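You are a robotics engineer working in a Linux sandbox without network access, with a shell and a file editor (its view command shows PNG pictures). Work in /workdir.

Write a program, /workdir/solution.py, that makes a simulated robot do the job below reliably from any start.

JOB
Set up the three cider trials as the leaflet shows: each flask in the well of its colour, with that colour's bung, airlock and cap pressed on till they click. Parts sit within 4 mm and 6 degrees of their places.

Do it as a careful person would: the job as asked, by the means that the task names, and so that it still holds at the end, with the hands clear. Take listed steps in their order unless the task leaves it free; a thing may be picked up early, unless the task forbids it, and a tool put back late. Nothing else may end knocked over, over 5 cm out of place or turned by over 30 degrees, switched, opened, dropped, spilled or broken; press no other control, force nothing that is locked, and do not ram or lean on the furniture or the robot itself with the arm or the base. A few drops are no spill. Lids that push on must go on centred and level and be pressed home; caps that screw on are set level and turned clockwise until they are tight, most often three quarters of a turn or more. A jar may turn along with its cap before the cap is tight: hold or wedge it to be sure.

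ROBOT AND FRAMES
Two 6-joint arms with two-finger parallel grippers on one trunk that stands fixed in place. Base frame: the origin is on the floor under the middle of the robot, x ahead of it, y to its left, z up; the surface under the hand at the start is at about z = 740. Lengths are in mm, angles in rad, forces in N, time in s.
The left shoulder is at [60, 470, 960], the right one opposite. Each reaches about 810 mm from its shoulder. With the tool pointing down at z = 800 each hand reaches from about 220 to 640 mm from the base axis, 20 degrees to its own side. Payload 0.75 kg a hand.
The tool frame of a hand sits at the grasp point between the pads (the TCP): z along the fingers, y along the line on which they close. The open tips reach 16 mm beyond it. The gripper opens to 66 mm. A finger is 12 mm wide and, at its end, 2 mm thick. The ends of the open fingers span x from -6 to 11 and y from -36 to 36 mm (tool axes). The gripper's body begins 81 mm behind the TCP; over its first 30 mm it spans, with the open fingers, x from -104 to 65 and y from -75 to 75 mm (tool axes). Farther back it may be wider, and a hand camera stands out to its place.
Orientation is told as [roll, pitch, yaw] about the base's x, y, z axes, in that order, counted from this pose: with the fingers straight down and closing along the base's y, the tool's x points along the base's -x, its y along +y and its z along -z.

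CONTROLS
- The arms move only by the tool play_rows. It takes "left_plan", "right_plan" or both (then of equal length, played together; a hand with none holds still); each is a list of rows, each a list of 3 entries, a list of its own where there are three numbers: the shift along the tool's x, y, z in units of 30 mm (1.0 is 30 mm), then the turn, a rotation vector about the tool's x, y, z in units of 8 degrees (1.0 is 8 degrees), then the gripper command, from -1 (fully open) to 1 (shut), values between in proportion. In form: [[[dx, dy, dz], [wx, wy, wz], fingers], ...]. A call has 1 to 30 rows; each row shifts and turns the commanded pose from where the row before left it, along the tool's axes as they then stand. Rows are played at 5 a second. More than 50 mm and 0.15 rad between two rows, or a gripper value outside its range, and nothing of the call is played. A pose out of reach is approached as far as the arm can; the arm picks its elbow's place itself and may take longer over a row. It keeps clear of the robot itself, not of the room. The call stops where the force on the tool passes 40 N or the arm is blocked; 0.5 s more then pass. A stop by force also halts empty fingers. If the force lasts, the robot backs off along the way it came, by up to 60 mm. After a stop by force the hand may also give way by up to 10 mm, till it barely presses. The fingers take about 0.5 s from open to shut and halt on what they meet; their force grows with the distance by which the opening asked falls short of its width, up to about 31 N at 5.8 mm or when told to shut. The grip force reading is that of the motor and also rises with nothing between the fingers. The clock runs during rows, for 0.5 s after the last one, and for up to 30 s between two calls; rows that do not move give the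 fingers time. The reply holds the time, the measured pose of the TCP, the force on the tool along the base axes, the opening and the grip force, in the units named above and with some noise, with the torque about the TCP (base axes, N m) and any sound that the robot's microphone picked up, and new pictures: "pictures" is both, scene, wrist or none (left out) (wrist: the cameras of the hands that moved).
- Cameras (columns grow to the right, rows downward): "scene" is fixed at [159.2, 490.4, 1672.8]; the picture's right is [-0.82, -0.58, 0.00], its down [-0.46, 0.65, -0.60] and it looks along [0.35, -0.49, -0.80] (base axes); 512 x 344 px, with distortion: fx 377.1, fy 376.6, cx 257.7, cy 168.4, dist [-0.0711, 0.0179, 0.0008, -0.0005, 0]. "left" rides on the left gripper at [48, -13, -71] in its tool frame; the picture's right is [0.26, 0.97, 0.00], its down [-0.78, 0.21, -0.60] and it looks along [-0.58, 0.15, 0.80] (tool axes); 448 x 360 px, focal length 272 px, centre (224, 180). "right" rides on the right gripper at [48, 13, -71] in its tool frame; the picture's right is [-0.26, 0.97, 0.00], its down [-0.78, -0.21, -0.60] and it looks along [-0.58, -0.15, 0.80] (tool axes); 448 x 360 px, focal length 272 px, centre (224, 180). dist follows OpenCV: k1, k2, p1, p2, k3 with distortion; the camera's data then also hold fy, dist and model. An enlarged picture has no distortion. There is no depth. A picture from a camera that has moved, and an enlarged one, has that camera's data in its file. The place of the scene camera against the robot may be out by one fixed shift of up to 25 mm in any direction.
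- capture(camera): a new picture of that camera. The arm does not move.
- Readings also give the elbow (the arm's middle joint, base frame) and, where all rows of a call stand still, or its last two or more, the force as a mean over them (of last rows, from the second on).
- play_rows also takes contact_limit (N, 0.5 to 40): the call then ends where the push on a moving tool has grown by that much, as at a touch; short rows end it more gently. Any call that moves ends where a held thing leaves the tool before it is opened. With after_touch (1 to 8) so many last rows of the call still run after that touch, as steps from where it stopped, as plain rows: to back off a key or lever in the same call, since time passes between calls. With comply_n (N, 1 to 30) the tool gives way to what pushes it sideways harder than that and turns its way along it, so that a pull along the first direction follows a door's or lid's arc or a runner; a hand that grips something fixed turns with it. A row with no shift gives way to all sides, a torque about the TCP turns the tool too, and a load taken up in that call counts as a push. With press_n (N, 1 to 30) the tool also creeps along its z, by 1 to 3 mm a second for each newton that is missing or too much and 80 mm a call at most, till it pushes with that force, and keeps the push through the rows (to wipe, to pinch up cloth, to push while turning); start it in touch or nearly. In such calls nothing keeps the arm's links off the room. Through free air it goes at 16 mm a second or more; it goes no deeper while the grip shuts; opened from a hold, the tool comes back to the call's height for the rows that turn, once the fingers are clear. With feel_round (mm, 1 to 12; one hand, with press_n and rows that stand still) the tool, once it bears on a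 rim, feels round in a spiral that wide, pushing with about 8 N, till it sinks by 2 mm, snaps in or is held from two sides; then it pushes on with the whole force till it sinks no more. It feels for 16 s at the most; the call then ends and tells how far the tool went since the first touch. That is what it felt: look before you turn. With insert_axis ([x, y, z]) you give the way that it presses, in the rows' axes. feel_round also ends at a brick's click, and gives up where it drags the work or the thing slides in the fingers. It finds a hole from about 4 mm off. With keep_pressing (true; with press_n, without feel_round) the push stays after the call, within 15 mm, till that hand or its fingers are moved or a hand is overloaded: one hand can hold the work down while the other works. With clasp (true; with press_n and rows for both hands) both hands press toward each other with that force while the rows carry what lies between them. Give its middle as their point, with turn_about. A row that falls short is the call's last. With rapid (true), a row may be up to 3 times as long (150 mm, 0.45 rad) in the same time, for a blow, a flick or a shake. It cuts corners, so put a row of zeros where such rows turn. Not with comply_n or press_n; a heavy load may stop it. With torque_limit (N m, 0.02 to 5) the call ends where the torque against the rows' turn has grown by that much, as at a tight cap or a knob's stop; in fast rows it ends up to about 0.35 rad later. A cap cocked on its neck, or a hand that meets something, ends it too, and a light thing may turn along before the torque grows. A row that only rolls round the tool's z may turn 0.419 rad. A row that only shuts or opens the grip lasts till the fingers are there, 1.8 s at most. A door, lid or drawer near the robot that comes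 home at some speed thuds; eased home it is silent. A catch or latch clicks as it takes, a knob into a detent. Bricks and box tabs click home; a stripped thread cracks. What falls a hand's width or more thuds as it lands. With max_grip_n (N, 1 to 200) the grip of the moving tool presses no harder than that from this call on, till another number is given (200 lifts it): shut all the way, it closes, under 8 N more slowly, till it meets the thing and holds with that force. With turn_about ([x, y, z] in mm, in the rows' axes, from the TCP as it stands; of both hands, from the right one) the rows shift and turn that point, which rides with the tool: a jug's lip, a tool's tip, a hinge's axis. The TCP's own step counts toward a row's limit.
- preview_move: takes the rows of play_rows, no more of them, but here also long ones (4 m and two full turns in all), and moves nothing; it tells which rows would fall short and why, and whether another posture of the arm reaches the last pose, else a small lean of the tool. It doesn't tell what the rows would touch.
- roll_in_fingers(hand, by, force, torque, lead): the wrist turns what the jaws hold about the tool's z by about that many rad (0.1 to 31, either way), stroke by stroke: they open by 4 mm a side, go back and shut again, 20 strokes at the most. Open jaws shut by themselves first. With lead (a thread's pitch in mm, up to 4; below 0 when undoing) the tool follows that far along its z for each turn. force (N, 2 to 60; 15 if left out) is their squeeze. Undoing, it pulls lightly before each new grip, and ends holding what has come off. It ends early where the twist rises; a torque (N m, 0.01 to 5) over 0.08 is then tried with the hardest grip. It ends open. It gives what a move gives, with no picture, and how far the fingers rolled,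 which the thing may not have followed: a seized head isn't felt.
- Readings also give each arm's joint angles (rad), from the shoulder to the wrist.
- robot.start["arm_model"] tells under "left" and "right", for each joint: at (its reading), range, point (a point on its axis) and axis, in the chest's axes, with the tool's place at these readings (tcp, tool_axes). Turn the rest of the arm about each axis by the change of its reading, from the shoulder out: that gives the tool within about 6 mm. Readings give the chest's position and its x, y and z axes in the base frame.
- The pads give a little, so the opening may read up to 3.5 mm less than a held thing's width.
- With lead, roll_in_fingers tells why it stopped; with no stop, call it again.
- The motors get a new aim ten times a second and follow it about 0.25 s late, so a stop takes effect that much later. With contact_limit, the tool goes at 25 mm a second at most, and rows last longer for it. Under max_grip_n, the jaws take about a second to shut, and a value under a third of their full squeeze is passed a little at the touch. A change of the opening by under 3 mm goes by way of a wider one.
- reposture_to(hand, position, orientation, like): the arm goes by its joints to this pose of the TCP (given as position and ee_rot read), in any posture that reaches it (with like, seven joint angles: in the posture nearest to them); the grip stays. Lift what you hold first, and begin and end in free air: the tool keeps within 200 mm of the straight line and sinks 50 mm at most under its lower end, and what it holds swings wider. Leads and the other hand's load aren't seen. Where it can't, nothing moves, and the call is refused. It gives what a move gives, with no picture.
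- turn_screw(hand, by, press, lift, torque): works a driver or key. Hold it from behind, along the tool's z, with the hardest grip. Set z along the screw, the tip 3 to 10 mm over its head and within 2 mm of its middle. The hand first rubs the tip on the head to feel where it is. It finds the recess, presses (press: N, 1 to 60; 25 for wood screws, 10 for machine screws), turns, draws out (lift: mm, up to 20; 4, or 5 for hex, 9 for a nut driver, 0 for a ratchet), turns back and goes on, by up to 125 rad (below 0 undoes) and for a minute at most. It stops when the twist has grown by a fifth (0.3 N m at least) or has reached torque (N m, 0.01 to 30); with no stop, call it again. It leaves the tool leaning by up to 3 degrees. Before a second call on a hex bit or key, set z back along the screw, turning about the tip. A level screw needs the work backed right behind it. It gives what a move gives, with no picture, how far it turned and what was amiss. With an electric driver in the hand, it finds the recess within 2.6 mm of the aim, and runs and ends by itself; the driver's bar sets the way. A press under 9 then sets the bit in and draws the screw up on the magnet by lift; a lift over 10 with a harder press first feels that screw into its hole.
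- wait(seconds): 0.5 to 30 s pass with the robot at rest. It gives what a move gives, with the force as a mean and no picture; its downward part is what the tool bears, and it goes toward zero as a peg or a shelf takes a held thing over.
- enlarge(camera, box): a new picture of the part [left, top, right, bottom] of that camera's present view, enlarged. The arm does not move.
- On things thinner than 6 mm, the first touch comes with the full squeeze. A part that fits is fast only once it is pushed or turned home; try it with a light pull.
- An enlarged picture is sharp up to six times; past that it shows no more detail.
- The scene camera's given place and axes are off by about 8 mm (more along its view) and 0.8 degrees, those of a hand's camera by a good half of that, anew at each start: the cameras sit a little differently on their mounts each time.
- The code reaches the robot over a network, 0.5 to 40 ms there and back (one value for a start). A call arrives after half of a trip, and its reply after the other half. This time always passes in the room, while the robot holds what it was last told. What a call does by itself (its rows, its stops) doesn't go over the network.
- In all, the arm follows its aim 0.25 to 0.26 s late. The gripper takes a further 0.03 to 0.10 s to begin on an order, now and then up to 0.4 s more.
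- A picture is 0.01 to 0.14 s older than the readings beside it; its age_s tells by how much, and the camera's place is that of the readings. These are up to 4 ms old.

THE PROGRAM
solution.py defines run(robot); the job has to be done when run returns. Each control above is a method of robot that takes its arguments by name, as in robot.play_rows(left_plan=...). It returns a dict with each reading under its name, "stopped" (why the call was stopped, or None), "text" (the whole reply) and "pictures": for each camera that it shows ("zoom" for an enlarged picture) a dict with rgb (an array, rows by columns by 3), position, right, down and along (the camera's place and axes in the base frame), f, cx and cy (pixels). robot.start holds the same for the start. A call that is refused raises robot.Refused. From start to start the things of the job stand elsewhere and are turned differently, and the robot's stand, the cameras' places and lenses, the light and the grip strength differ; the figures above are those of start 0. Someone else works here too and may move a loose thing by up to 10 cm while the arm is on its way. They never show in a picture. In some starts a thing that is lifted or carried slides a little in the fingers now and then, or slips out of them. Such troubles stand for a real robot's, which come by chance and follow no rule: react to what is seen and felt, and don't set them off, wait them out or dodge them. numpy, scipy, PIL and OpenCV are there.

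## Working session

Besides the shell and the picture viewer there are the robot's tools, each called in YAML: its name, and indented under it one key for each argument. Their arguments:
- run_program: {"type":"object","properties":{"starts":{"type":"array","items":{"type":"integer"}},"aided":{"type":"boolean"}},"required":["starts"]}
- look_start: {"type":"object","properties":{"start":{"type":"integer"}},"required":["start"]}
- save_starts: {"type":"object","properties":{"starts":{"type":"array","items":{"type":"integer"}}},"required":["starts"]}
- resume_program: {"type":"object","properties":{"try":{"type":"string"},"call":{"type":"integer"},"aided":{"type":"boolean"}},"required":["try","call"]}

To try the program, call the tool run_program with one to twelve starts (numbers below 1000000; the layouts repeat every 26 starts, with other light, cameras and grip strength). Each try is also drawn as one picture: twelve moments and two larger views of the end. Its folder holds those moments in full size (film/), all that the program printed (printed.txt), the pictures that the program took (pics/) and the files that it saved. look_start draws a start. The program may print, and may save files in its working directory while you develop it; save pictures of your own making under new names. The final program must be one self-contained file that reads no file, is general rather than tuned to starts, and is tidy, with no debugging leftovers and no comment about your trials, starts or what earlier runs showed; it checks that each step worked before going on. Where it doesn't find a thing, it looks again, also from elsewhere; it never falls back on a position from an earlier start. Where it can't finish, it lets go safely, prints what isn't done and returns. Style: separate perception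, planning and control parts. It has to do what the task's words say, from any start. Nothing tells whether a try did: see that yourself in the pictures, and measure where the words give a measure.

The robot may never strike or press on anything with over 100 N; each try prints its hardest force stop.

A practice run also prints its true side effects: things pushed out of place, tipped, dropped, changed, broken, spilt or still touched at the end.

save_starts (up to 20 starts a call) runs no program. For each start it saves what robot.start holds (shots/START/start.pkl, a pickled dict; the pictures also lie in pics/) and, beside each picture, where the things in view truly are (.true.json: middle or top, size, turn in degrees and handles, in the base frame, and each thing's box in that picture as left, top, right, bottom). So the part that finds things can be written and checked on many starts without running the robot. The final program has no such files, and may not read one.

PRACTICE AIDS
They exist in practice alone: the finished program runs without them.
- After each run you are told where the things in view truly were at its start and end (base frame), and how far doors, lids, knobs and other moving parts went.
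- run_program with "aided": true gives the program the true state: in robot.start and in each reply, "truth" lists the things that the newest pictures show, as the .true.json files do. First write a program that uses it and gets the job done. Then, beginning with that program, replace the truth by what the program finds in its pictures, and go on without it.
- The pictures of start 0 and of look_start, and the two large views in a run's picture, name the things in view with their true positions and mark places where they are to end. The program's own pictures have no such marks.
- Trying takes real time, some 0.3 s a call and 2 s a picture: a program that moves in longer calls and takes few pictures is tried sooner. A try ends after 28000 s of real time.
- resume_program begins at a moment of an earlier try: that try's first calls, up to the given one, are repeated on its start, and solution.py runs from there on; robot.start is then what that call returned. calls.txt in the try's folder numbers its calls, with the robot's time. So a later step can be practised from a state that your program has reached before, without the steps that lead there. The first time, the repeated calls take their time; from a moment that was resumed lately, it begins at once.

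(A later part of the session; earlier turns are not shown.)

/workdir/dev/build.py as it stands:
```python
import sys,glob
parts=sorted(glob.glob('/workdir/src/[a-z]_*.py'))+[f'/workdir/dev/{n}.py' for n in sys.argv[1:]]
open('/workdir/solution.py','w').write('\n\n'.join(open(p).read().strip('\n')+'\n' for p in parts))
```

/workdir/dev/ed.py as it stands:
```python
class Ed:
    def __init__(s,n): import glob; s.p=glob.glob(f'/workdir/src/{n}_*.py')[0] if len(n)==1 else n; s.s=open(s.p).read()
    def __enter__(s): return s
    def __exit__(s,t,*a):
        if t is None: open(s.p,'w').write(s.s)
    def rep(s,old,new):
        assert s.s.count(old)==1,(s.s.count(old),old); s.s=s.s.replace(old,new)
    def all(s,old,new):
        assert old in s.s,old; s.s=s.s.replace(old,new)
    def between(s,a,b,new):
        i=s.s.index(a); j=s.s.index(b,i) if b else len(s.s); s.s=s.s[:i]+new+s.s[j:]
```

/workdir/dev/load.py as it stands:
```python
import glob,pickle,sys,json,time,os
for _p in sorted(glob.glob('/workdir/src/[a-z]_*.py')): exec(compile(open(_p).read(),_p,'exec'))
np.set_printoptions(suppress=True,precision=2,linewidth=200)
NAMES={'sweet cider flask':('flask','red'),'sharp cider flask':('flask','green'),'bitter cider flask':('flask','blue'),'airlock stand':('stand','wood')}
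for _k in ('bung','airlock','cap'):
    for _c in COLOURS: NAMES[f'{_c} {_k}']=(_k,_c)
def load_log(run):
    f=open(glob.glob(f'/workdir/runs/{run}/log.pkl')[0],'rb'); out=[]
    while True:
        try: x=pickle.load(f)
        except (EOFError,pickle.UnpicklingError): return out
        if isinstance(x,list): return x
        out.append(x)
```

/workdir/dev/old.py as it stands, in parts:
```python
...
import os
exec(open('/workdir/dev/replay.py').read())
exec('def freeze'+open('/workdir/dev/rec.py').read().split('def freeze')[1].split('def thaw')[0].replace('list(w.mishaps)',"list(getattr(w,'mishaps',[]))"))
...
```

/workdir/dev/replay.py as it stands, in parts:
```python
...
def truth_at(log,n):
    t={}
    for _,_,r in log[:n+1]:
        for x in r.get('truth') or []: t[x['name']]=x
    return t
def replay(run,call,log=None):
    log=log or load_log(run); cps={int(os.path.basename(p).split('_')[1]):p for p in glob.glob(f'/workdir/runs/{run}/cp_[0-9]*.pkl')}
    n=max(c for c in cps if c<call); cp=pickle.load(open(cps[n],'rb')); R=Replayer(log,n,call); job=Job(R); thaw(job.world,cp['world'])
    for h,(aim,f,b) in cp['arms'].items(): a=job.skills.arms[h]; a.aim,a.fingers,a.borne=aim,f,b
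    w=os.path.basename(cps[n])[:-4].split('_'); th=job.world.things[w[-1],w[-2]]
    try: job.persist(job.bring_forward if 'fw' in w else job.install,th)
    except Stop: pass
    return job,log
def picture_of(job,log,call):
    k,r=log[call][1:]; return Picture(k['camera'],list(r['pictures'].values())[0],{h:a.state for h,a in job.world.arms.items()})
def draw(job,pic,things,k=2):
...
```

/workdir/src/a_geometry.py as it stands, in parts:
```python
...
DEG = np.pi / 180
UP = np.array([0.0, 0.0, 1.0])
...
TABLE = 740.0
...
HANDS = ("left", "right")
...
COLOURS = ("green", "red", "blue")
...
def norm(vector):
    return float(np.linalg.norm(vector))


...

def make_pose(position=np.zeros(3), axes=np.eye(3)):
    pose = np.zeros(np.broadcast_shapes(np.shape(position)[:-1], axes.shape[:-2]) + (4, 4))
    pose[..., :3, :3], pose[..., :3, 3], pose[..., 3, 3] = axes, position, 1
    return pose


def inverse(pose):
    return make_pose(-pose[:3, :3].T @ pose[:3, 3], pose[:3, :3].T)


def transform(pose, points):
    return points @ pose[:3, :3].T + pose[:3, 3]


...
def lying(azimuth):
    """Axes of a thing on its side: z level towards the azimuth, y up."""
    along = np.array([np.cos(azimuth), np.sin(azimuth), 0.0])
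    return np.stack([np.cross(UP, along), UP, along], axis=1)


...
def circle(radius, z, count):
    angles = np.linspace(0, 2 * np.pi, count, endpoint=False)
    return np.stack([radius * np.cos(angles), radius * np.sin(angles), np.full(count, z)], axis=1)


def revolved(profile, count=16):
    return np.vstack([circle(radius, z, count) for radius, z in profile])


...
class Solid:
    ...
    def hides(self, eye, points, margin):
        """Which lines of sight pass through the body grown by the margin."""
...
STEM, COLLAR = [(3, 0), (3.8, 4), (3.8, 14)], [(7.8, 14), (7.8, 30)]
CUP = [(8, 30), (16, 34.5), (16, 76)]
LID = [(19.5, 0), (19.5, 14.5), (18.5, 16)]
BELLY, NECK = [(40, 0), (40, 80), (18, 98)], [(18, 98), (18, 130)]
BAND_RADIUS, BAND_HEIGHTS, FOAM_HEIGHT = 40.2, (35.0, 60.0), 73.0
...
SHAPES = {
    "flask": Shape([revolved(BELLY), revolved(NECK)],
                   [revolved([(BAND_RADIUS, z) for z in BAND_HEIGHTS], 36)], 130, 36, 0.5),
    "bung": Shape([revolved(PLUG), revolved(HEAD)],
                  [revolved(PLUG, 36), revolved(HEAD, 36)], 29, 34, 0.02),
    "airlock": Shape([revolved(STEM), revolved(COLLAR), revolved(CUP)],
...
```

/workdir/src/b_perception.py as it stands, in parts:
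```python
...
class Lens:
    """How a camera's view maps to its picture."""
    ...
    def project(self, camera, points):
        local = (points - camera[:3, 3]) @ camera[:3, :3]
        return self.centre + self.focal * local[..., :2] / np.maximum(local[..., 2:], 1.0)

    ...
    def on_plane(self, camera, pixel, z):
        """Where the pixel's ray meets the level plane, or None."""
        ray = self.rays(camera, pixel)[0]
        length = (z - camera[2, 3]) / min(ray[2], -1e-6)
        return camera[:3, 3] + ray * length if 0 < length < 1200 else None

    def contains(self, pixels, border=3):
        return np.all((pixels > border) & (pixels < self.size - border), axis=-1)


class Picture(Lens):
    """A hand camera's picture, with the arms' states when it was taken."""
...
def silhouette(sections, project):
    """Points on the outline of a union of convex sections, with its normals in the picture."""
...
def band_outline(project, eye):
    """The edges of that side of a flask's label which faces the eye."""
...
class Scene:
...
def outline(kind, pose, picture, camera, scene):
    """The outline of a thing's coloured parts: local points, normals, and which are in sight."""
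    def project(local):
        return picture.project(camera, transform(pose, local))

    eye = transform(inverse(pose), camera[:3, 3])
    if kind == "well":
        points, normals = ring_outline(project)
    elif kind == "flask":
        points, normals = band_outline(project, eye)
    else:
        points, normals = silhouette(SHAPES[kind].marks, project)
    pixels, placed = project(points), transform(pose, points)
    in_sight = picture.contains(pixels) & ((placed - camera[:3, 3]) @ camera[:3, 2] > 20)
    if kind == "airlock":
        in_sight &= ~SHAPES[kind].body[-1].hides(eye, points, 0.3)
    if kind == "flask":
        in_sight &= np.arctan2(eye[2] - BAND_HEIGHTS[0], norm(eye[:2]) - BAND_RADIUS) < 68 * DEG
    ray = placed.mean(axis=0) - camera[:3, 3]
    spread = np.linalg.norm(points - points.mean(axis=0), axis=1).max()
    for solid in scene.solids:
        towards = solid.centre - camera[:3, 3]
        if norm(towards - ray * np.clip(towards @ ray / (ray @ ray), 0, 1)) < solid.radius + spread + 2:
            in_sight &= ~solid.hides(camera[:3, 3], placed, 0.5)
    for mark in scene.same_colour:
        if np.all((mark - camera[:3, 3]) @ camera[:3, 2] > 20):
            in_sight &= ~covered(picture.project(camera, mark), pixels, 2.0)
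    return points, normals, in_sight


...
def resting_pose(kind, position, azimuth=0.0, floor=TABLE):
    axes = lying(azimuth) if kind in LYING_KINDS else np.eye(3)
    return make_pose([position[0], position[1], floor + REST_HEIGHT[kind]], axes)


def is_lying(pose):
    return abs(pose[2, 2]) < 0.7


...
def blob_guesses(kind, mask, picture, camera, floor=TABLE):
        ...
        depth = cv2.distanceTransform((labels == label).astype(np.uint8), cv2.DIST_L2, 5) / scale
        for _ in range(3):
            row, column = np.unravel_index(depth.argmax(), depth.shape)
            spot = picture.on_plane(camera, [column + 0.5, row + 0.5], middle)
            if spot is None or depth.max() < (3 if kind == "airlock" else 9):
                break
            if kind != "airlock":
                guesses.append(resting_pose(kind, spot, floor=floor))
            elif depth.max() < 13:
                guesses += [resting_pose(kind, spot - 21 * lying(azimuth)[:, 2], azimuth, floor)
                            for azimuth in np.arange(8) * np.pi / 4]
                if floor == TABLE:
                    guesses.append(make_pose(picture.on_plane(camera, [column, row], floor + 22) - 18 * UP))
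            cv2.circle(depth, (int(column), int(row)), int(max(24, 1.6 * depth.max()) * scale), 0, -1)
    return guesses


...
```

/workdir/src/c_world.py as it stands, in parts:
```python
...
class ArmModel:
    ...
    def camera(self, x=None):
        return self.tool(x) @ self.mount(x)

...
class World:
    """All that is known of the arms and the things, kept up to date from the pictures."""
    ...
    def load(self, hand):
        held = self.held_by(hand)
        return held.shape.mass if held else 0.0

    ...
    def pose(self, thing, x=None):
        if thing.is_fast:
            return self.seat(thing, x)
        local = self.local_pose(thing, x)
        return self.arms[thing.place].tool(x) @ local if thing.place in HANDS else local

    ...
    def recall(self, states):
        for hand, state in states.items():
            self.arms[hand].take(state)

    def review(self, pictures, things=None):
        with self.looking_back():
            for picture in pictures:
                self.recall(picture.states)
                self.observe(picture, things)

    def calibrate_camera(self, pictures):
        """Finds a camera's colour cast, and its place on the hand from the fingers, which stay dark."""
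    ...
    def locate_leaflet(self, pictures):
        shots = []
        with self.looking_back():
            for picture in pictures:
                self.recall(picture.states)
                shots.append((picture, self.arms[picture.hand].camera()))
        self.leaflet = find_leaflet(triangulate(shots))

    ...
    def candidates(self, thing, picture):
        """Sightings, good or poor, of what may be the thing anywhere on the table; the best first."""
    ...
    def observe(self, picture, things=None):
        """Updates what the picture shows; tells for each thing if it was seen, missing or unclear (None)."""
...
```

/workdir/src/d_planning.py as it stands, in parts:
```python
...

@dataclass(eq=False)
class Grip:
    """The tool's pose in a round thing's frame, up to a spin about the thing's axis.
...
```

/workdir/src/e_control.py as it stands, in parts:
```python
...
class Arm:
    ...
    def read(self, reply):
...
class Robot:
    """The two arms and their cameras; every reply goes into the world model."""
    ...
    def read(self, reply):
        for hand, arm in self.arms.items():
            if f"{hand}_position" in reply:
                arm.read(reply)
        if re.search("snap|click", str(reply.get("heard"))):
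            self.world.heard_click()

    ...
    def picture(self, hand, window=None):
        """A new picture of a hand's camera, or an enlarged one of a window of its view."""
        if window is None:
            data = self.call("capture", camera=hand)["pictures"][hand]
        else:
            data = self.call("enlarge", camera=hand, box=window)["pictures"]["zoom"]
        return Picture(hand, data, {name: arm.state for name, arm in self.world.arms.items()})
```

View /workdir/dev/m.png

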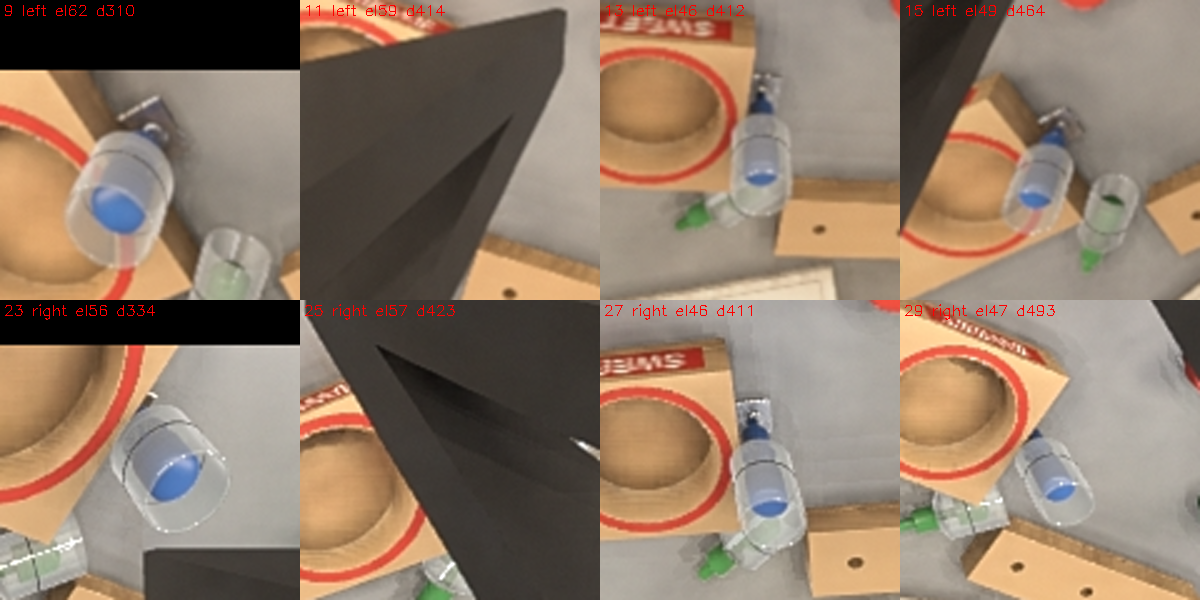

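```bash
cd /workdir; cat > /tmp/g.py <<'E'
import os; os.environ['SRC']='dev/src_022'
exec(open('/workdir/dev/replay.py').read())
run='022_start16'; log=load_log(run); ims=[]
cand=[]
for i,(n,k,r) in enumerate(log):
    for cam,p in (r.get('pictures') or {}).items():
        if cam=='scene': continue
        T=truth_at(log,i)
        for c in COLOURS:
            t=T.get(c+' airlock'); cp=T.get(c+' cap')
            if t and abs(t['centre'][2]-919)<2 and t['tilt']<3 and cp['centre'][2]<800:
                C=make_pose(p['position'],np.column_stack([p['right'],p['down'],p['along']])); px=Lens(p).project(C,np.array(t['centre'],float)); d=np.array(t['centre'])-p['position']
                if Lens(p).contains(px,40): cand.append((i,c,np.arcsin(-d[2]/norm(d))/DEG,p['f']/norm(d)))
print([(i,c,round(e),round(s,1)) for i,c,e,s in cand])
for i,c,e,s in sorted(cand,key=lambda x:-x[3])[:2]+sorted([x for x in cand if x[2]>38],key=lambda x:-x[3])[:4]:
    job,_=replay(run,i+1,log); w=job.world; pic=picture_of(job,log,i); t=w.things['airlock',c]; cam=w.arms[pic.hand].camera(); P=w.pose(t); k=3.5/s
    im=cv2.resize(np.ascontiguousarray(pic.rgb[...,::-1]),None,fx=k,fy=k,interpolation=cv2.INTER_CUBIC)
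    for r,z,col in ((16,76,(0,255,255)),(10,60,(255,0,255)),(10,66,(0,0,0)),(10,38,(255,0,255))):
        for p in pic.project(cam,transform(P,circle(r,z,24))): cv2.circle(im,(int(p[0]*k),int(p[1]*k)),1,col,-1)
    u,v=(pic.project(cam,transform(P,UP*50))*k).astype(int); im=np.pad(im,((170,170),(150,150),(0,0)))[v:v+340,u:u+300].copy(); cv2.putText(im,f'{i} el{e:.0f}',(3,15),0,.5,(0,0,255),1); ims.append(im)
ims+=[ims[0]*0]*(-len(ims)%3); cv2.imwrite('/workdir/dev/m.png',np.vstack([np.hstack(ims[i:i+3]) for i in range(0,len(ims),3)]))
E
OMP_NUM_THREADS=1 python /tmp/g.py
```

```text
[(366, 'green', 32, 1.3), (369, 'green', 46, 1.7), (394, 'green', 20, 1.1), (397, 'green', 34, 1.1), (426, 'red', 20, 0.8), (426, 'blue', 13, 0.5), (427, 'blue', 13, 1.9), (429, 'red', 36, 0.9), (429, 'blue', 25, 0.7), (430, 'blue', 25, 1.8), (462, 'red', 20, 1.1), (462, 'blue', 12, 0.7), (463, 'blue', 12, 1.8), (465, 'red', 21, 1.1), (465, 'blue', 12, 0.7), (466, 'blue', 12, 1.8), (468, 'blue', 12, 1.9), (496, 'blue', 11, 0.5)]
```

View /workdir/dev/m.png

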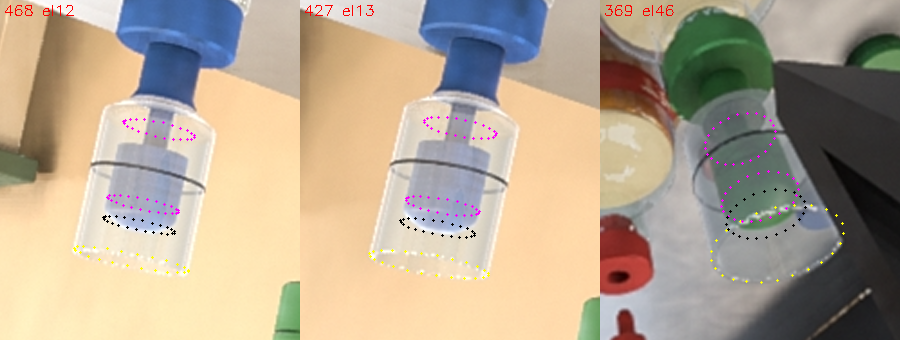

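```bash
cd /workdir; cat > /tmp/e.py <<'E'
exec(open('/workdir/dev/ed.py').read())
with Ed('a') as e:
    e.rep('''CUP = [(8, 30), (16, 34.5), (16, 76)]
''','''CUP, BELL = [(8, 30), (16, 34.5), (16, 76)], [(10.5, 44), (10.5, 61), (8.5, 64)]
''')
with Ed('b') as e:
    e.rep('''@dataclass
class Scene:''','''def airlock_outline(project, eye):
    """Stem and collar, and which of their points the clear cup leaves bare. Seen from the cup's open end,
    the outline is rather that of the bell inside."""
    airlock, (radius, top) = SHAPES["airlock"], CUP[-1]
    points, normals = silhouette(airlock.marks, project)
    bare = ~airlock.body[-1].hides(eye, points, 0.3)
    if eye[2] > top + 20:
        bell, bell_normals = silhouette([revolved(BELL, 36)], project)
        at_mouth = bell + (eye - bell) * (top - bell[:, 2:]) / (eye[2] - bell[:, 2:])
        seen = np.linalg.norm(at_mouth[:, :2], axis=1) < radius - 1.5
        if seen.mean() > 0.25:
            return np.vstack([points[bare], bell[seen]]), np.vstack([normals[bare], bell_normals[seen]]), True
    return points, normals, bare


@dataclass
class Scene:''')
    e.rep('''    eye = transform(inverse(pose), camera[:3, 3])
    if kind == "well":''','''    eye, bare = transform(inverse(pose), camera[:3, 3]), True
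    if kind == "well":''')
    e.rep('''        points, normals = band_outline(project, eye)
''','''        points, normals = band_outline(project, eye)
        bare = np.arctan2(eye[2] - BAND_HEIGHTS[0], norm(eye[:2]) - BAND_RADIUS) < 68 * DEG
    elif kind == "airlock":
        points, normals, bare = airlock_outline(project, eye)
''')
    e.between('''    in_sight = picture.contains(pixels) & ((placed''','''    ray = placed.mean''','''    in_sight = bare & picture.contains(pixels) & ((placed - camera[:3, 3]) @ camera[:3, 2] > 20)
''')
    e.between('''            elif depth.max() < 13:''','''            cv2.circle(depth''','''            elif depth.max() < 13:
                guesses += [resting_pose(kind, spot - 21 * lying(azimuth)[:, 2], azimuth, floor)
                            for azimuth in np.arange(8) * np.pi / 4]
            if kind == "airlock" and floor == TABLE and depth.max() < 17:
                upright = ((picture.on_plane(camera, [column, row], floor + 4 + z), z) for z in (20, 61))
                guesses += [make_pose(point - z * UP) for point, z in upright if point is not None]
''')
E
python /tmp/e.py; cat > /tmp/v.py <<'E'
exec(open('/workdir/dev/load.py').read())
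log=load_log('007_start12'); w=World(log[0][2])
class RR:
    start=log[0][2]
R=Robot(RR,w); pics=[]
for i,(n,k,r) in enumerate(log[1:],1):
    R.read(r)
    if n=='capture' and k['camera']!='scene': pics.append((i,Picture(k['camera'],r['pictures'][k['camera']],{h:a.state for h,a in w.arms.items()})))
for h in HANDS: w.calibrate_camera([p for _,p in pics if p.hand==h])
wells=[w.things['well',c] for c in COLOURS]; w.review([p for _,p in pics]*2,wells); w.locate_leaflet([p for _,p in pics])
for x in wells: x.place='stack'
t=w.things['airlock','blue']
for i,p in pics:
    w.recall(p.states); r=w.observe(p); c=w.candidates(t,p)
    print(i,r[t],t.place and w.pose(t)[:3,3].round(1),[(s.pose[:3,3].round(),is_lying(s.pose),round(s.match,2),round(s.in_sight,2),round(s.swelling,2),s.convincing) for s in c[:2]])
E
OMP_NUM_THREADS=1 python /tmp/v.py | sed 's/np.float64//g; s/np.True_/T/g; s/np.False_/F/g; s/array//g'
```

```text
3 None None []
5 None None []
7 None None []
9 None None [(([539.,  22., 743.]), F, (0.75), (1.0), (-1.08), F), (([556.,  30., 786.]), T, (0.5), (0.77), (-1.23), F)]
11 None None []
13 None None [(([547.,  27., 740.]), F, (0.71), (0.89), (-0.56), F)]
15 True [542.1  20.8 741.2] [(([541.,  22., 742.]), F, (0.89), (0.95), (-0.05), T), (([540.,  -5., 786.]), T, (0.33), (0.8), (-2.19), F)]
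17 None [542.1  20.8 741.2] []
19 None [542.1  20.7 741.2] [(([ 544., -430.,  746.]), F, (0.36), (1.0), (2.2), F)]
21 None [542.   20.5 741.2] []
23 True [539.7  23.3 745.2] [(([540.,  27., 743.]), F, (1.0), (0.62), (-0.98), T), (([569.,  51., 755.]), T, (0.55), (0.82), (-1.22), F)]
25 None [540.1  23.6 745.2] []
27 True [540.1  25.  746.1] [(([545.,  26., 742.]), F, (0.89), (0.86), (-0.44), T), (([568.,  49., 785.]), T, (0.42), (0.77), (-3.6), F)]
29 True [540.3  25.  745.9] [(([590.,  57., 755.]), T, (0.39), (0.82), (-2.5), F), (([591.,  64., 754.]), T, (0.36), (0.79), (-2.4), F)]
```

```bash
cd /workdir; python dev/build.py rec full; rm -rf dev/src_023; cp -r src dev/src_023; python -c "import ast;ast.parse(open('solution.py').read())"; df -h . | tail -1; du -sh runs
```

```text
/dev/vda        252G  3.2G   78G   4% /
1.5G	runs
```

run_program:
  starts: [35,38,30,41,26,46,37,40]
  aided: true

```text
start 35: the program ran to its end; ended at 881 s after 520 calls; force stops 0; side effects: none; picture: runs/023_start35/film.png
truly, at the start (base frame, mm): sweet cider flask middle [480.0, -355.0, 805.0], turned 90.0 degrees; sharp cider flask middle [674.0, -284.0, 805.0], turned -146.0 degrees; bitter cider flask middle [304.0, -97.0, 805.0], turned 132.0 degrees; red bung middle [589.0, 141.0, 754.0], turned -23.0 degrees; red airlock middle [584.0, 30.0, 756.0], turned -41.0 degrees; red cap middle [507.0, 325.0, 748.0], turned 140.0 degrees; green bung middle [393.0, 434.0, 754.0], turned 56.0 degrees; green airlock middle [392.0, 101.0, 756.0], turned 47.0 degrees; green cap middle [350.0, 23.0, 748.0], turned -70.0 degrees; blue bung middle [347.0, 281.0, 754.0], turned 53.0 degrees; blue airlock middle [640.0, 25.0, 756.0], turned -14.0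 degrees; blue cap middle [569.0, 69.0, 748.0], turned 89.0 degrees; airlock stand middle [595.0, 285.0, 750.0], turned -90.0 degrees
truly, at the end (base frame, mm): sweet cider flask middle [494.0, 110.0, 815.0], turned 170.0 degrees; sharp cider flask middle [494.0, 1.0, 815.0], turned -117.0 degrees; bitter cider flask middle [495.0, -109.0, 815.0], turned 118.0 degrees; red bung middle [494.0, 110.0, 881.0], turned 15.0 degrees; red airlock middle [494.0, 110.0, 919.0], turned -126.0 degrees; red cap middle [494.0, 110.0, 955.0], turned 117.0 degrees; green airlock middle [494.0, 1.0, 919.0], turned 139.0 degrees; green cap middle [494.0, 1.0, 955.0], turned -62.0 degrees; blue bung middle [495.0, -109.0, 881.0], turned -120.0 degrees; blue airlock middle [495.0, -109.0, 919.0], turned 9.0 degrees; blue cap middle [569.0, 69.0, 748.0], turned 89.0 degrees
Not done: the blue cap is not in place; no hand can bring the blue cap to its place.
1248s 521 calls; relay ga | relay ra | relay ba | relay rf | 518:no hand can bring the blue cap to its place | 518:no hand can bring the blue cap to its place | 518:no hand can bring the blue cap to its place | 518:no hand can bring the blue cap to its place | 518:no hand can bring the blue cap to its place | 518:no hand can bring the blue cap to its place | 518:no hand can bring the blue cap to its place

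start 38: the program ran to its end; ended at 833 s after 530 calls; force stops 0; side effects: none; picture: runs/023_start38/film.png
truly, at the start (base frame, mm): sweet cider flask middle [435.0, -357.0, 805.0], turned -139.0 degrees; sharp cider flask middle [523.0, -619.0, 805.0], turned 50.0 degrees; bitter cider flask middle [602.0, -405.0, 805.0], turned -6.0 degrees; red bung middle [451.0, 103.0, 754.0], turned -44.0 degrees; red airlock middle [743.0, 238.0, 756.0], turned 156.0 degrees; red cap middle [474.0, 235.0, 748.0], turned -96.0 degrees; green bung middle [546.0, 186.0, 754.0], turned 116.0 degrees; green airlock middle [626.0, 10.0, 756.0], turned -137.0 degrees; green cap middle [328.0, 89.0, 748.0], turned -178.0 degrees; blue bung middle [365.0, -78.0, 754.0], turned -56.0 degrees; blue airlock middle [544.0, 24.0, 784.0], turned 173.0 degrees; blue cap middle [432.0, -104.0, 748.0], turned -27.0 degrees
truly, at the end (base frame, mm): sweet cider flask middle [545.0, -40.0, 815.0], turned 86.0 degrees; sharp cider flask middle [544.0, -151.0, 815.0], turned 103.0 degrees; bitter cider flask middle [544.0, -261.0, 815.0], turned 9.0 degrees; red bung middle [545.0, -40.0, 881.0], turned -59.0 degrees; red airlock middle [545.0, -40.0, 919.0], turned 99.0 degrees; red cap middle [545.0, -40.0, 955.0], turned 16.0 degrees; green bung middle [544.0, -151.0, 881.0], turned 56.0 degrees; green airlock middle [544.0, -151.0, 919.0], turned 154.0 degrees; green cap middle [544.0, -151.0, 955.0], turned 152.0 degrees; blue bung middle [544.0, -261.0, 881.0], turned -86.0 degrees; blue airlock middle [544.0, -261.0, 919.0], turned 77.0 degrees; blue cap middle [544.0, -261.0, 955.0], turned -35.0 degrees
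The three trials are set up.
1149s 531 calls; relay gb | relay ba | relay ra | relay ga | 122:the fingers shut to 0 mm and not on the gree

start 30: the program ran to its end; ended at 721 s after 494 calls; force stops 0; side effects: none; picture: runs/023_start30/film.png
truly, at the start (base frame, mm): sweet cider flask middle [349.0, -163.0, 805.0], turned -90.0 degrees; sharp cider flask middle [613.0, -277.0, 805.0], turned 81.0 degrees; bitter cider flask middle [400.0, -296.0, 805.0], turned 174.0 degrees; red bung middle [655.0, 227.0, 754.0], turned 122.0 degrees; red airlock middle [418.0, 286.0, 756.0], turned 101.0 degrees; red cap middle [455.0, 357.0, 748.0], turned -143.0 degrees; green bung middle [292.0, 31.0, 754.0], turned -62.0 degrees; green airlock middle [636.0, 424.0, 756.0], turned -10.0 degrees; green cap middle [534.0, 441.0, 748.0], turned -113.0 degrees; blue bung middle [321.0, 97.0, 754.0], turned -52.0 degrees; blue airlock middle [603.0, 340.0, 776.0], turned -141.0 degrees; blue cap middle [381.0, 82.0, 748.0], turned -88.0 degrees; airlock stand middle [586.0, 281.0, 750.0], turned -90.0 degrees
truly, at the end (base frame, mm): sweet cider flask middle [493.0, 110.0, 815.0], turned -21.0 degrees; sharp cider flask middle [494.0, -1.0, 815.0], turned 103.0 degrees; bitter cider flask middle [494.0, -111.0, 815.0], turned -179.0 degrees; red airlock middle [493.0, 110.0, 919.0], turned 32.0 degrees; red cap middle [493.0, 110.0, 955.0], turned -175.0 degrees; green bung middle [494.0, -1.0, 881.0], turned -85.0 degrees; green airlock middle [494.0, -1.0, 919.0], turned 85.0 degrees; green cap middle [494.0, -1.0, 955.0], turned 6.0 degrees; blue bung middle [494.0, -111.0, 881.0], turned -71.0 degrees; blue airlock middle [494.0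, -111.0, 919.0], turned 72.0 degrees; blue cap middle [494.0, -111.0, 955.0], turned -89.0 degrees
The three trials are set up.
1014s 495 calls; relay ga | relay rf | 109:the red flask slipped out of the fingers

start 41: the program ran to its end; ended at 751 s after 526 calls; force stops 0; side effects: none; picture: runs/023_start41/film.png
truly, at the start (base frame, mm): sweet cider flask middle [435.0, -247.0, 805.0], turned 29.0 degrees; sharp cider flask middle [273.0, 0.0, 805.0], turned -104.0 degrees; bitter cider flask middle [604.0, -125.0, 805.0], turned 17.0 degrees; red bung middle [663.0, 326.0, 754.0], turned -99.0 degrees; red airlock middle [501.0, 225.0, 756.0], turned -7.0 degrees; red cap middle [423.0, 376.0, 748.0], turned 134.0 degrees; green bung middle [412.0, 445.0, 754.0], turned -164.0 degrees; green airlock middle [684.0, 402.0, 756.0], turned 123.0 degrees; green cap middle [256.0, 228.0, 748.0], turned -137.0 degrees; blue bung middle [456.0, 311.0, 754.0], turned -177.0 degrees; blue airlock middle [542.0, 327.0, 760.0], turned -122.0 degrees; blue cap middle [350.0, 164.0, 748.0], turned 29.0 degrees; airlock stand middle [595.0, 285.0, 750.0], turned -90.0 degrees; cider trial leaflet middle [771.0, 18.0, 873.0], turned -89.0 degrees
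truly, at the end (base frame, mm): sweet cider flask middle [494.0, 111.0, 815.0], turned 77.0 degrees; sharp cider flask middle [495.0, 1.0, 815.0], turned -81.0 degrees; bitter cider flask middle [495.0, -109.0, 815.0], turned 24.0 degrees; red bung middle [494.0, 111.0, 881.0], turned -120.0 degrees; red airlock middle [494.0, 111.0, 919.0], turned 53.0 degrees; red cap middle [494.0, 111.0, 955.0], turned 111.0 degrees; green bung middle [495.0, 1.0, 881.0], turned -151.0 degrees; green airlock middle [495.0, 1.0, 919.0], turned 91.0 degrees; green cap middle [495.0, 1.0, 955.0], turned 21.0 degrees; blue bung middle [495.0, -109.0, 881.0], turned -13.0 degrees; blue airlock middle [495.0, -109.0, 919.0], turned 21.0 degrees; blue cap middle [495.0, -109.0, 955.0], turned -1.0 degrees
The three trials are set up.
1091s 527 calls; relay ba | relay ra | relay ga | relay rf | 148:the fingers shut to 0 mm and not on the red

start 26: the program ran to its end; ended at 908 s after 620 calls; force stops 0; side effects: none; picture: runs/023_start26/film.png
truly, at the start (base frame, mm): sweet cider flask middle [560.0, -334.0, 805.0], turned -138.0 degrees; sharp cider flask middle [594.0, -478.0, 805.0], turned -139.0 degrees; bitter cider flask middle [342.0, -168.0, 805.0], turned 104.0 degrees; red bung middle [450.0, 134.0, 754.0], turned 35.0 degrees; red airlock middle [630.0, -28.0, 756.0], turned -24.0 degrees; red cap middle [445.0, 226.0, 748.0], turned -126.0 degrees; green bung middle [520.0, 319.0, 754.0], turned 145.0 degrees; green airlock middle [531.0, 203.0, 756.0], turned 92.0 degrees; green cap middle [608.0, 412.0, 748.0], turned 125.0 degrees; blue bung middle [436.0, -121.0, 754.0], turned -50.0 degrees; blue airlock middle [313.0, 217.0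, 756.0], turned 124.0 degrees; blue cap middle [659.0, 92.0, 748.0], turned 81.0 degrees; airlock stand middle [645.0, 235.0, 750.0], turned -90.0 degrees
truly, at the end (base frame, mm): sweet cider flask middle [544.0, 61.0, 815.0], turned -141.0 degrees; sharp cider flask middle [545.0, -49.0, 815.0], turned -99.0 degrees; bitter cider flask middle [543.0, -161.0, 815.0], turned 92.0 degrees; red bung middle [544.0, 61.0, 881.0], turned 35.0 degrees; red airlock middle [544.0, 61.0, 919.0], turned 141.0 degrees; red cap middle [544.0, 61.0, 955.0], turned -88.0 degrees; green bung middle [545.0, -49.0, 881.0], turned -20.0 degrees; green airlock middle [545.0, -49.0, 919.0], turned 33.0 degrees; green cap middle [545.0, -49.0, 955.0], turned 177.0 degrees; blue bung middle [543.0, -161.0, 881.0], turned -79.0 degrees; blue airlock middle [543.0, -161.0, 919.0], turned 123.0 degrees; blue cap middle [543.0, -161.0, 955.0], turned -119.0 degrees
The three trials are set up.
1300s 621 calls; relay ga | relay ba | relay bc | relay ra | relay rf | 184:the left hand does not get where it is sent | relay rf | 214:the left hand cannot reach that far | relay rf | 215:the left hand was stopped: stopped in row 4  | relay rf | 218:the left hand was stopped: stopped in row 4  | relay rf | 220:the left hand was stopped: stopped in row 7  | relay rf | 257:noclick red flask

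start 46: the program ran to its end; ended at 815 s after 531 calls; force stops 0; side effects: none; picture: runs/023_start46/film.png
truly, at the start (base frame, mm): sweet cider flask middle [369.0, -165.0, 805.0], turned 41.0 degrees; sharp cider flask middle [448.0, -446.0, 805.0], turned 154.0 degrees; bitter cider flask middle [634.0, -317.0, 805.0], turned -171.0 degrees; red bung middle [565.0, 222.0, 754.0], turned 94.0 degrees; red airlock middle [682.0, 56.0, 756.0], turned -130.0 degrees; red cap middle [474.0, 358.0, 748.0], turned -109.0 degrees; green bung middle [405.0, 10.0, 754.0], turned 74.0 degrees; green airlock middle [328.0, 172.0, 756.0], turned -130.0 degrees; green cap middle [424.0, -60.0, 748.0], turned -77.0 degrees; blue bung middle [469.0, 204.0, 754.0], turned 143.0 degrees; blue airlock middle [654.0, 109.0, 756.0], turned 112.0 degrees; blue cap middle [435.0, 97.0, 748.0], turned 152.0 degrees
truly, at the end (base frame, mm): sweet cider flask middle [544.0, 60.0, 815.0], turned 34.0 degrees; sharp cider flask middle [544.0, -51.0, 815.0], turned -171.0 degrees; bitter cider flask middle [545.0, -159.0, 815.0], turned -155.0 degrees; red bung middle [544.0, 60.0, 881.0], turned 86.0 degrees; red airlock middle [544.0, 60.0, 919.0], turned 50.0 degrees; red cap middle [544.0, 60.0, 955.0], turned 18.0 degrees; green bung middle [544.0, -51.0, 881.0], turned 67.0 degrees; green airlock middle [544.0, -51.0, 919.0], turned -121.0 degrees; green cap middle [544.0, -51.0, 955.0], turned -115.0 degrees; blue bung middle [545.0, -159.0, 881.0], turned 84.0 degrees; blue airlock middle [545.0, -159.0, 919.0], turned -14.0 degrees; blue cap middle [545.0, -159.0, 955.0], turned 122.0 degrees
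The three trials are set up.
1108s 532 calls; relay bb | relay ga | relay ba | relay ra | relay rf

start 37: the program ran to its end; ended at 1116 s after 667 calls; force stops 0; side effects: none; picture: runs/023_start37/film.png
truly, at the start (base frame, mm): sweet cider flask middle [385.0, -230.0, 805.0], turned 120.0 degrees; sharp cider flask middle [587.0, -400.0, 805.0], turned 73.0 degrees; bitter cider flask middle [647.0, -280.0, 805.0], turned -66.0 degrees; red bung middle [729.0, 263.0, 754.0], turned 163.0 degrees; red airlock middle [621.0, 92.0, 756.0], turned 17.0 degrees; red cap middle [373.0, 204.0, 748.0], turned 16.0 degrees; green bung middle [751.0, 383.0, 754.0], turned 28.0 degrees; green airlock middle [433.0, 347.0, 756.0], turned -29.0 degrees; green cap middle [492.0, 253.0, 748.0], turned 140.0 degrees; blue bung middle [306.0, 98.0, 754.0], turned -93.0 degrees; blue airlock middle [356.0, 21.0, 756.0], turned 115.0 degrees; blue cap middle [370.0, -52.0, 748.0], turned -117.0 degrees
truly, at the end (base frame, mm): bitter cider flask middle [544.0, -160.0, 815.0], turned -51.0 degrees; red airlock middle [544.0, 60.0, 919.0], turned 67.0 degrees; red cap middle [544.0, 60.0, 955.0], turned -134.0 degrees; green airlock middle [544.0, -50.0, 919.0], turned 57.0 degrees; green cap middle [544.0, -50.0, 955.0], turned -123.0 degrees; blue bung middle [544.0, -160.0, 881.0], turned -131.0 degrees; blue airlock middle [544.0, -160.0, 919.0], turned 116.0 degrees; blue cap middle [544.0, -160.0, 955.0], turned -132.0 degrees
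The three trials are set up.
1525s 668 calls; relay ba | 63:the left hand does not get where it is sent | 76:the left hand does not get where it is sent | 89:the left hand does not get where it is sent | 104:the left hand does not get where it is sent | 119:the left hand does not get where it is sent | 135:the left hand does not get where it is sent | relay ra | 184:the right hand does not get where it is sent | relay gf | relay rf | 267:the left hand does not get where it is sent | relay rf | 574:noclick green cap

start 40: the program ran to its end; ended at 703 s after 474 calls; force stops 0; side effects: none; picture: runs/023_start40/film.png
truly, at the start (base frame, mm): sweet cider flask middle [370.0, -194.0, 805.0], turned -63.0 degrees; sharp cider flask middle [608.0, -291.0, 805.0], turned 54.0 degrees; bitter cider flask middle [446.0, -402.0, 805.0], turned -115.0 degrees; red bung middle [399.0, 273.0, 754.0], turned 152.0 degrees; red airlock middle [438.0, 192.0, 756.0], turned 174.0 degrees; red cap middle [380.0, 343.0, 748.0], turned -33.0 degrees; green bung middle [617.0, 147.0, 754.0], turned 18.0 degrees; green airlock middle [684.0, 305.0, 756.0], turned 170.0 degrees; green cap middle [316.0, -26.0, 748.0], turned 13.0 degrees; blue bung middle [279.0, 275.0, 754.0], turned 22.0 degrees; blue airlock middle [484.0, 331.0, 756.0], turned -179.0 degrees; blue cap middle [386.0, -46.0, 748.0], turned 87.0 degrees; airlock stand middle [595.0, 285.0, 750.0], turned -90.0 degrees
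truly, at the end (base frame, mm): sweet cider flask middle [494.0, 110.0, 815.0], turned 34.0 degrees; sharp cider flask middle [494.0, -1.0, 815.0], turned 82.0 degrees; bitter cider flask middle [494.0, -109.0, 815.0], turned -83.0 degrees; red airlock middle [494.0, 110.0, 919.0], turned 57.0 degrees; red cap middle [494.0, 110.0, 955.0], turned -18.0 degrees; green bung middle [494.0, -1.0, 881.0], turned 33.0 degrees; green airlock middle [494.0, -1.0, 919.0], turned 98.0 degrees; green cap middle [494.0, -1.0, 955.0], turned 28.0 degrees; blue bung middle [494.0, -109.0, 881.0], turned -142.0 degrees; blue airlock middle [494.0, -109.0, 919.0], turned 37.0 degrees; blue cap middle [494.0, -109.0, 955.0], turned 73.0 degrees
The three trials are set up.
985s 475 calls; relay ga | relay rf
```

```bash
cd /workdir; cat > dev/ex.sh <<'E'
#!/bin/bash
awk -v a=$2 -v b=$3 'match($0,/^\[[0-9]+\]/){n=substr($0,2,RLENGTH-2)+0} n>=a&&n<=b' /workdir/runs/$1/notes.txt | grep -v CHECKPOINT | cut -c1-${4:-190}
E
chmod +x dev/ex.sh; dev/ex.sh 023_start26 178 222; dev/ex.sh 023_start26 248 258
```

```text
[178] close right red flask=True | red well=True  red flask: est-true [-4.77  4.55  0.41] tilt est 1.0 true 0 over seat [-0.08  2.67 31.  ]
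[179] slide left off [-1.37 -0.73 -0.31] [ 0.11  0.06 -0.51] F [-4.1  3.9 -5.8] push None
[180] close right red flask=True | red well=True  red flask: est-true [-5.27  4.01  0.6 ] tilt est 0.5 true 1 over seat [-0.68 -0.7  31.17]
[181] settle left miss [ 3.22 -2.46  1.84] F [ 1.1 -0.3 -4. ] bend 0.91
[182] settle left miss [-3.84  2.44 -4.26] F [ 2.  -2.6 -5.4] bend 0.96
[183] settle left miss [ 3.28 -3.    4.32] F [-0.1 -0.7 -2.9] bend 0.91
[184] settle left miss [-2.23  2.08 -2.19] F [ 1.  -2.  -3.6] bend 0.95
[184] SETBACK in put_home: the left hand does not get where it is sent
[185] slide left off [ 0.71 -0.44  0.54] [-0.19 -0.06  0.05] F [ 3.8 -3.8 -6.8] push None
=== install red flask t=468s
set_down red flask at [390. 360. 740.]
[186] travel left n=1 to [392. 358. 903.] z [ 0.3  -0.39 -0.87] off [-0.61 -1.71 -0.02] [-0.48  0.48  0.64]
[187] slide left off [0.07 1.9  1.21] [ 0.12 -0.16  0.18] F [ 0.1  0.7 -3.2] push None
[188] slide left off [0.8  0.61 3.85] [ 0.41 -0.78 -0.57] F [-2.2  3.2 13.5] push 6.405
[189] relax left F [1.1 1.3 3.9]
[190] open left 66 -> 66.2
[191] slide left off [-2.26  1.01 -4.48] [ 0.65  0.39 -0.52] F [-0.1  0.4 -2.8] push None
[192] open left 66 -> 66.2
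[193] travel left n=2 to [308. 396. 851.] z [ 0.   -0.01 -1.  ] off [ 0.16 -1.83  1.48] [-0.37 -0.19 -0.46]
[194] around left rf+ gc+ rc+ ws+
[195] close left red flask=True  red flask: est-true [-5.97  2.61  0.32] tilt est 0.1 true 0 over seat [-146.88  297.78   -9.1 ]
take red flask left cost 0.21 widths [36 36] sq True q [-0.31  0.03  2.31 -0.03  0.45  0.07] open 66 at [393. 362. 740.] z [ 0.32 -0.12 -0.94]
[196] open left 66 -> 66.2
[197] travel left n=2 to [396. 363. 901.] z [ 0.32 -0.11 -0.94] off [ 0.    2.44 -0.23] [0.32 0.36 0.16]
[198] slide left off [ 0.84 -1.03 -0.54] [ 0.25 -0.38 -0.07] F [1.2 1.  1.8] push None
[199] settle left miss [ 0.57 -0.2   0.64] F [-0.8  0.7  1.2] bend 2.11
[200] open left 0 -> 34.5
[201] slide left off [ 0.29  0.36 -0.77] [ 0.07 -0.28 -0.1 ] F [ 1.1 -0.1 -7.7] push None
put_home red flask cost 1.75 open 66 z [ 0.33 -0.09 -0.94]
[202] travel left n=1 to [542.  61. 926.] z [ 0.34 -0.09 -0.94] off [-1.06 -1.59  3.02] [ 0.04 -0.38 -0.38]
[203] slide left off [ 1.11 -0.54  0.52] [ 0.12 -0.09  0.02] F [ 0.5 -0.5 -3.6] push None
[204] travel right n=1 to [384. -65. 914.] z [ 0.37  0.36 -0.86] off [ 2.6  -0.57  2.12] [ 0.16 -0.82 -0.06]
[205] around right gw+ rw+ bw+ gf+ rf+ rb+ rc+ ws+
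[206] close right red flask=True | red well=True  red flask: est-true [-4.13  4.72 -0.01] tilt est 1.1 true 0 over seat [ 0.72  1.86 37.41]
[207] travel right n=1 to [ 355.  -74. 1044.] z [ 0.35  0.35 -0.87] off [ 0.88  0.74 -4.5 ] [-0.3   0.28 -0.1 ]
[208] around right gw+ rw+ bw+ gf+ rf+ gb+ rb+ ga+ rc+ ws+
[209] close right red flask=True | red well=True  red flask: est-true [-4.78  3.69  0.49] tilt est 1.4 true 0 over seat [ 0.37  2.03 36.92]
[210] slide left off [-0.38  1.65 -2.89] [-0.05  0.19  0.11] F [-0.6 -1.1 -3.9] push None
[211] close right red flask=True | red well=True  red flask: est-true [-4.73  4.16  1.34] tilt est 0.2 true 1 over seat [-0.41  1.49 28.74]
[212] settle left miss [-7.19  7.39  1.03] F [ 8.1 -6.8 -5.4] bend 0.51
[213] settle left miss [-2.43  2.58 -6.68] F [ 5.2 -2.2 -7.2] bend 0.36
[214] settle left miss [ -3.69   2.83 -23.  ] F [ 16.8 -15.   -7.6] bend 0.22
[214] SETBACK in put_home: the left hand cannot reach that far
=== install red flask t=522s
set_down red flask at [390. 360. 740.]
[215] heard None stopped stopped in row 4 (left hand): the arm was blocked; the commanded pose is now the measured one
[215] SETBACK in set_down: the left hand was stopped: stopped in row 4 (left hand): the arm was blocked; the commanded pose is now the measured one
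[216] slide left off [ -2.6    1.73 -25.11] [1.64 2.   0.39] F [-6.5  4.9 -5.1] push None
[217] slide left off [2.24 1.25 1.53] [-0.03  0.08  0.26] F [ 6.3 -6.5 -5. ] push None
=== install red flask t=530s
set_down red flask at [360. 360. 740.]
[218] heard None stopped stopped in row 4 (left hand): the arm was blocked; the commanded pose is now the measured one
[218] SETBACK in set_down: the left hand was stopped: stopped in row 4 (left hand): the arm was blocked; the commanded pose is now the measured one
[219] slide left off [-5.91 -6.6  -4.85] [ 0.08  0.76 -0.32] F [-6.9  5.3 -6.4] push None
=== install red flask t=534s
set_down red flask at [420. 360. 740.]
[220] heard None stopped stopped in row 7 (left hand): the arm was blocked; the commanded pose is now the measured one
[220] SETBACK in set_down: the left hand was stopped: stopped in row 7 (left hand): the arm was blocked; the commanded pose is now the measured one
[221] slide left off [ -1.59   1.55 -11.11] [0.71 0.92 0.25] F [ 2.3 -0.5 -7.6] push None
=== install red flask t=539s
set_down red flask at [330. 360. 740.]
[222] travel left n=1 to [335. 358. 900.] z [ 0.3  -0.13 -0.94] off [-1.08 -1.89 -1.61] [-0.26  0.21 -0.28]
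[248] settle left miss [-5.01  5.8  -0.56] F [ 9.3 -5.9 -5.5] bend 0.49
[249] settle left miss [-1.46  0.18  0.2 ] F [ 8.4 -6.4 -5.2] bend 0.39
[250] settle left miss [-0.99  0.94 -6.18] F [11.6 -8.3 -5.1] bend 0.37
[251] settle left miss [-0.55  0.59 -3.52] F [12.1 -8.  -6.2] bend 0.32
[252] slide left off [ 3.47 -2.87  6.55] [-1.04 -1.11  0.39] F [-2.3  2.9 -1.2] push 0
[253] slide left off [-3.92  2.11  8.32] [ 0.62  0.59 -0.42] F [ 8.2 -5.8 -5.4] push 0
[254] slide left off [ 1.71 -1.34  9.08] [-0.95 -1.18 -0.  ] F [-7.6  5.  -5.6] push 0
[255] slide left off [-5.38  5.65  7.99] [ 0.94  1.2  -0.13] F [ 8.2 -6.7 -5.2] push 0
[256] relax left F [ 6.9 -7.4 -1.3]
[257] close right red flask=True | red well=True  red flask: est-true [-4.9   3.53  1.3 ] tilt est 1.8 true 2 over seat [-7.95  8.71 22.68]
press red flask False [-7.95  8.71 22.68]
[258] slide left off [ 2.81 -1.61 14.08] [-0.65 -0.89  0.79] F [ 0.2  0.  -6.9] push None
```

```bash
cd /workdir; dev/ex.sh 023_start37 52 77; dev/ex.sh 023_start37 178 186; dev/ex.sh 023_start37 260 268
```

```text
[52] slide left off [0.24 0.49 1.02] [-0.29 -0.29  0.03] F [ 1.3 -1.1 -1.7] push None
[53] open left 66 -> 65.6
=== forward red airlock t=176s
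[54] travel left n=2 to [621.  85. 808.] z [ 0.18 -0.68 -0.71] off [-1.05  0.2  -3.25] [0.   0.74 0.3 ]
[55] around left rw+ ra+
[56] close left red airlock=True  red airlock: est-true [ 0.03 -6.75  0.76] tilt est 89.1 true 90 over seat [  65.57   66.22 -124.67] true rel [-108. -171.    2.] est rel [-109.9  -171.88   
take red airlock left cost 8.85 widths [32.   42.39] sq False q [-0.47  1.2   0.81 -1.02  0.65 -2.11] open 54 at [610. 122. 756.] z [ 0.29 -0.73 -0.63]
[57] open left 54 -> 54.4
[58] travel left n=1 to [639.  73. 799.] z [ 0.29 -0.72 -0.62] off [ 1.55 -0.02  1.32] [ 0.04 -0.5   0.03]
[60] slide left off [ 0.73 -0.71  2.8 ] [-0.33 -0.18 -0.11] F [ 1.  -0.1  2.2] push None
[62] settle left miss [3.66 2.31 6.77] F [-6.2  5.6  7.7] bend 0.61
[63] settle left miss [4.56 2.64 6.01] F [-5.8  5.4  9.8] bend 0.62
[63] SETBACK in take: the left hand does not get where it is sent
[64] slide left off [-10.35  -7.13 -14.05] [ 1.34  0.25 -1.54] F [ 6.6 -3.5 -2.1] push None
[65] slide left off [ 1.    1.72 -0.09] [-0.23  0.4   0.57] F [ 3.1 -1.7 -2.7] push None
[66] open left 66 -> 65.5
=== forward red airlock t=228s
[67] travel left n=1 to [621.  86. 808.] z [ 0.18 -0.68 -0.71] off [-0.88  0.52 -3.55] [ 0.17  0.23 -0.34]
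[68] around left rw+ ra+
[69] close left red airlock=True  red airlock: est-true [ 0.21 -6.8   0.9 ] tilt est 88.7 true 90 over seat [  65.55   66.2  -124.78] true rel [-108. -171.    2.] est rel [-109.85 -171.84   
take red airlock left cost 9.00 widths [32.   42.39] sq False q [-0.48  1.19  0.81 -1.02  0.61  1.06] open 54 at [610. 122. 756.] z [ 0.32 -0.72 -0.62]
[70] open left 54 -> 54.5
[71] travel left n=2 to [642.  69. 806.] z [ 0.32 -0.72 -0.62] off [1.55 0.61 1.1 ] [ 0.05 -0.12  0.11]
[72] slide left off [ 0.94 -0.32  2.22] [ 0.02 -0.32  0.1 ] F [ 0.9  0.  -0.1] push None
[73] settle left miss [2.28 2.81 5.18] F [-5.5  4.6  6.2] bend 0.64
[74] settle left miss [2.72 2.07 4.34] F [-3.8  5.2  7.6] bend 0.65
[75] settle left miss [4.52 1.72 3.51] F [-4.4  6.2 10.5] bend 0.64
[76] settle left miss [4.49 2.43 3.72] F [-4.4  6.5 12.4] bend 0.66
[76] SETBACK in take: the left hand does not get where it is sent
[77] slide left off [-15.56 -11.59 -19.19] [ 1.38  0.86 -2.28] F [ 6.8 -3.2 -3. ] push None
[178] close left green flask=True | green well=True  green flask: est-true [-1.26 -3.45 -0.1 ] tilt est 0.3 true 0 over seat [ 1.02  0.04 40.1 ]
[179] slide right off [-0.32  1.03  0.76] [ 0.33 -0.32 -0.05] F [ 0.7  0.8 -4.3] push None
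[180] close left green flask=True | green well=True  green flask: est-true [-1.3  -3.56  0.22] tilt est 0.5 true 0 over seat [ 0.43  1.88 32.45]
[181] settle right miss [-0.66 -1.66 -0.02] F [-2.7 -1.3 -5.4] bend 0.88
[182] settle right miss [0.66 1.94 0.07] F [ 0.1  0.3 -3.9] bend 0.86
[183] settle right miss [-3.87 -3.81 -3.23] F [ 3.6  2.7 -4.8] bend 0.88
[184] settle right miss [3.01 3.04 3.49] F [ 0.9  0.4 -2.3] bend 0.83
[184] SETBACK in put_home: the right hand does not get where it is sent
[185] slide right off [ 0.66 -0.07 -1.66] [0.03 0.02 0.15] F [ 0.2  0.1 -8. ] push None
=== install green flask t=627s
set_down green flask at [ 630. -480.  740.]
[186] travel right n=2 to [ 633. -481.  902.] z [ 0.5  -0.01 -0.86] off [-0.13 -1.21  1.75] [-0.37  0.07 -0.08]
[260] around right gw+ rw+ bw+ gf+ rf+ ga+ ra+ ba+ gc+ rc+ ws+
[261] close right red flask=True | red well=True  red flask: est-true [-0.36 -4.46  0.04] tilt est 1.0 true 0 over seat [-1.17  2.15 36.49]
[262] slide left off [-0.97  0.51 -2.79] [0.28 0.26 0.03] F [-4.7  3.4 -4.9] push None
[263] close right red flask=True | red well=True  red flask: est-true [-0.66 -4.04  0.65] tilt est 0.4 true 1 over seat [-1.41  1.38 29.08]
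[264] settle left miss [ 4.98 -4.11  4.51] F [ 1.6 -0.5 -2.7] bend 0.94
[265] settle left miss [-0.23 -1.15  2.27] F [ 1.2 -1.4 -2.7] bend 0.99
[266] settle left miss [ 0.03  0.54 -2.53] F [ 1.1 -0.2 -4.3] bend 1.00
[267] settle left miss [-2.78  1.06  0.85] F [ 0.2  0.  -3.4] bend 1.01
[267] SETBACK in put_home: the left hand does not get where it is sent
[268] slide left off [0.14 0.35 0.83] [0.07 0.3  0.15] F [-0.3 -0.2 -8.1] push None
=== install red flask t=776s
set_down red flask at [270. -90. 740.]
```

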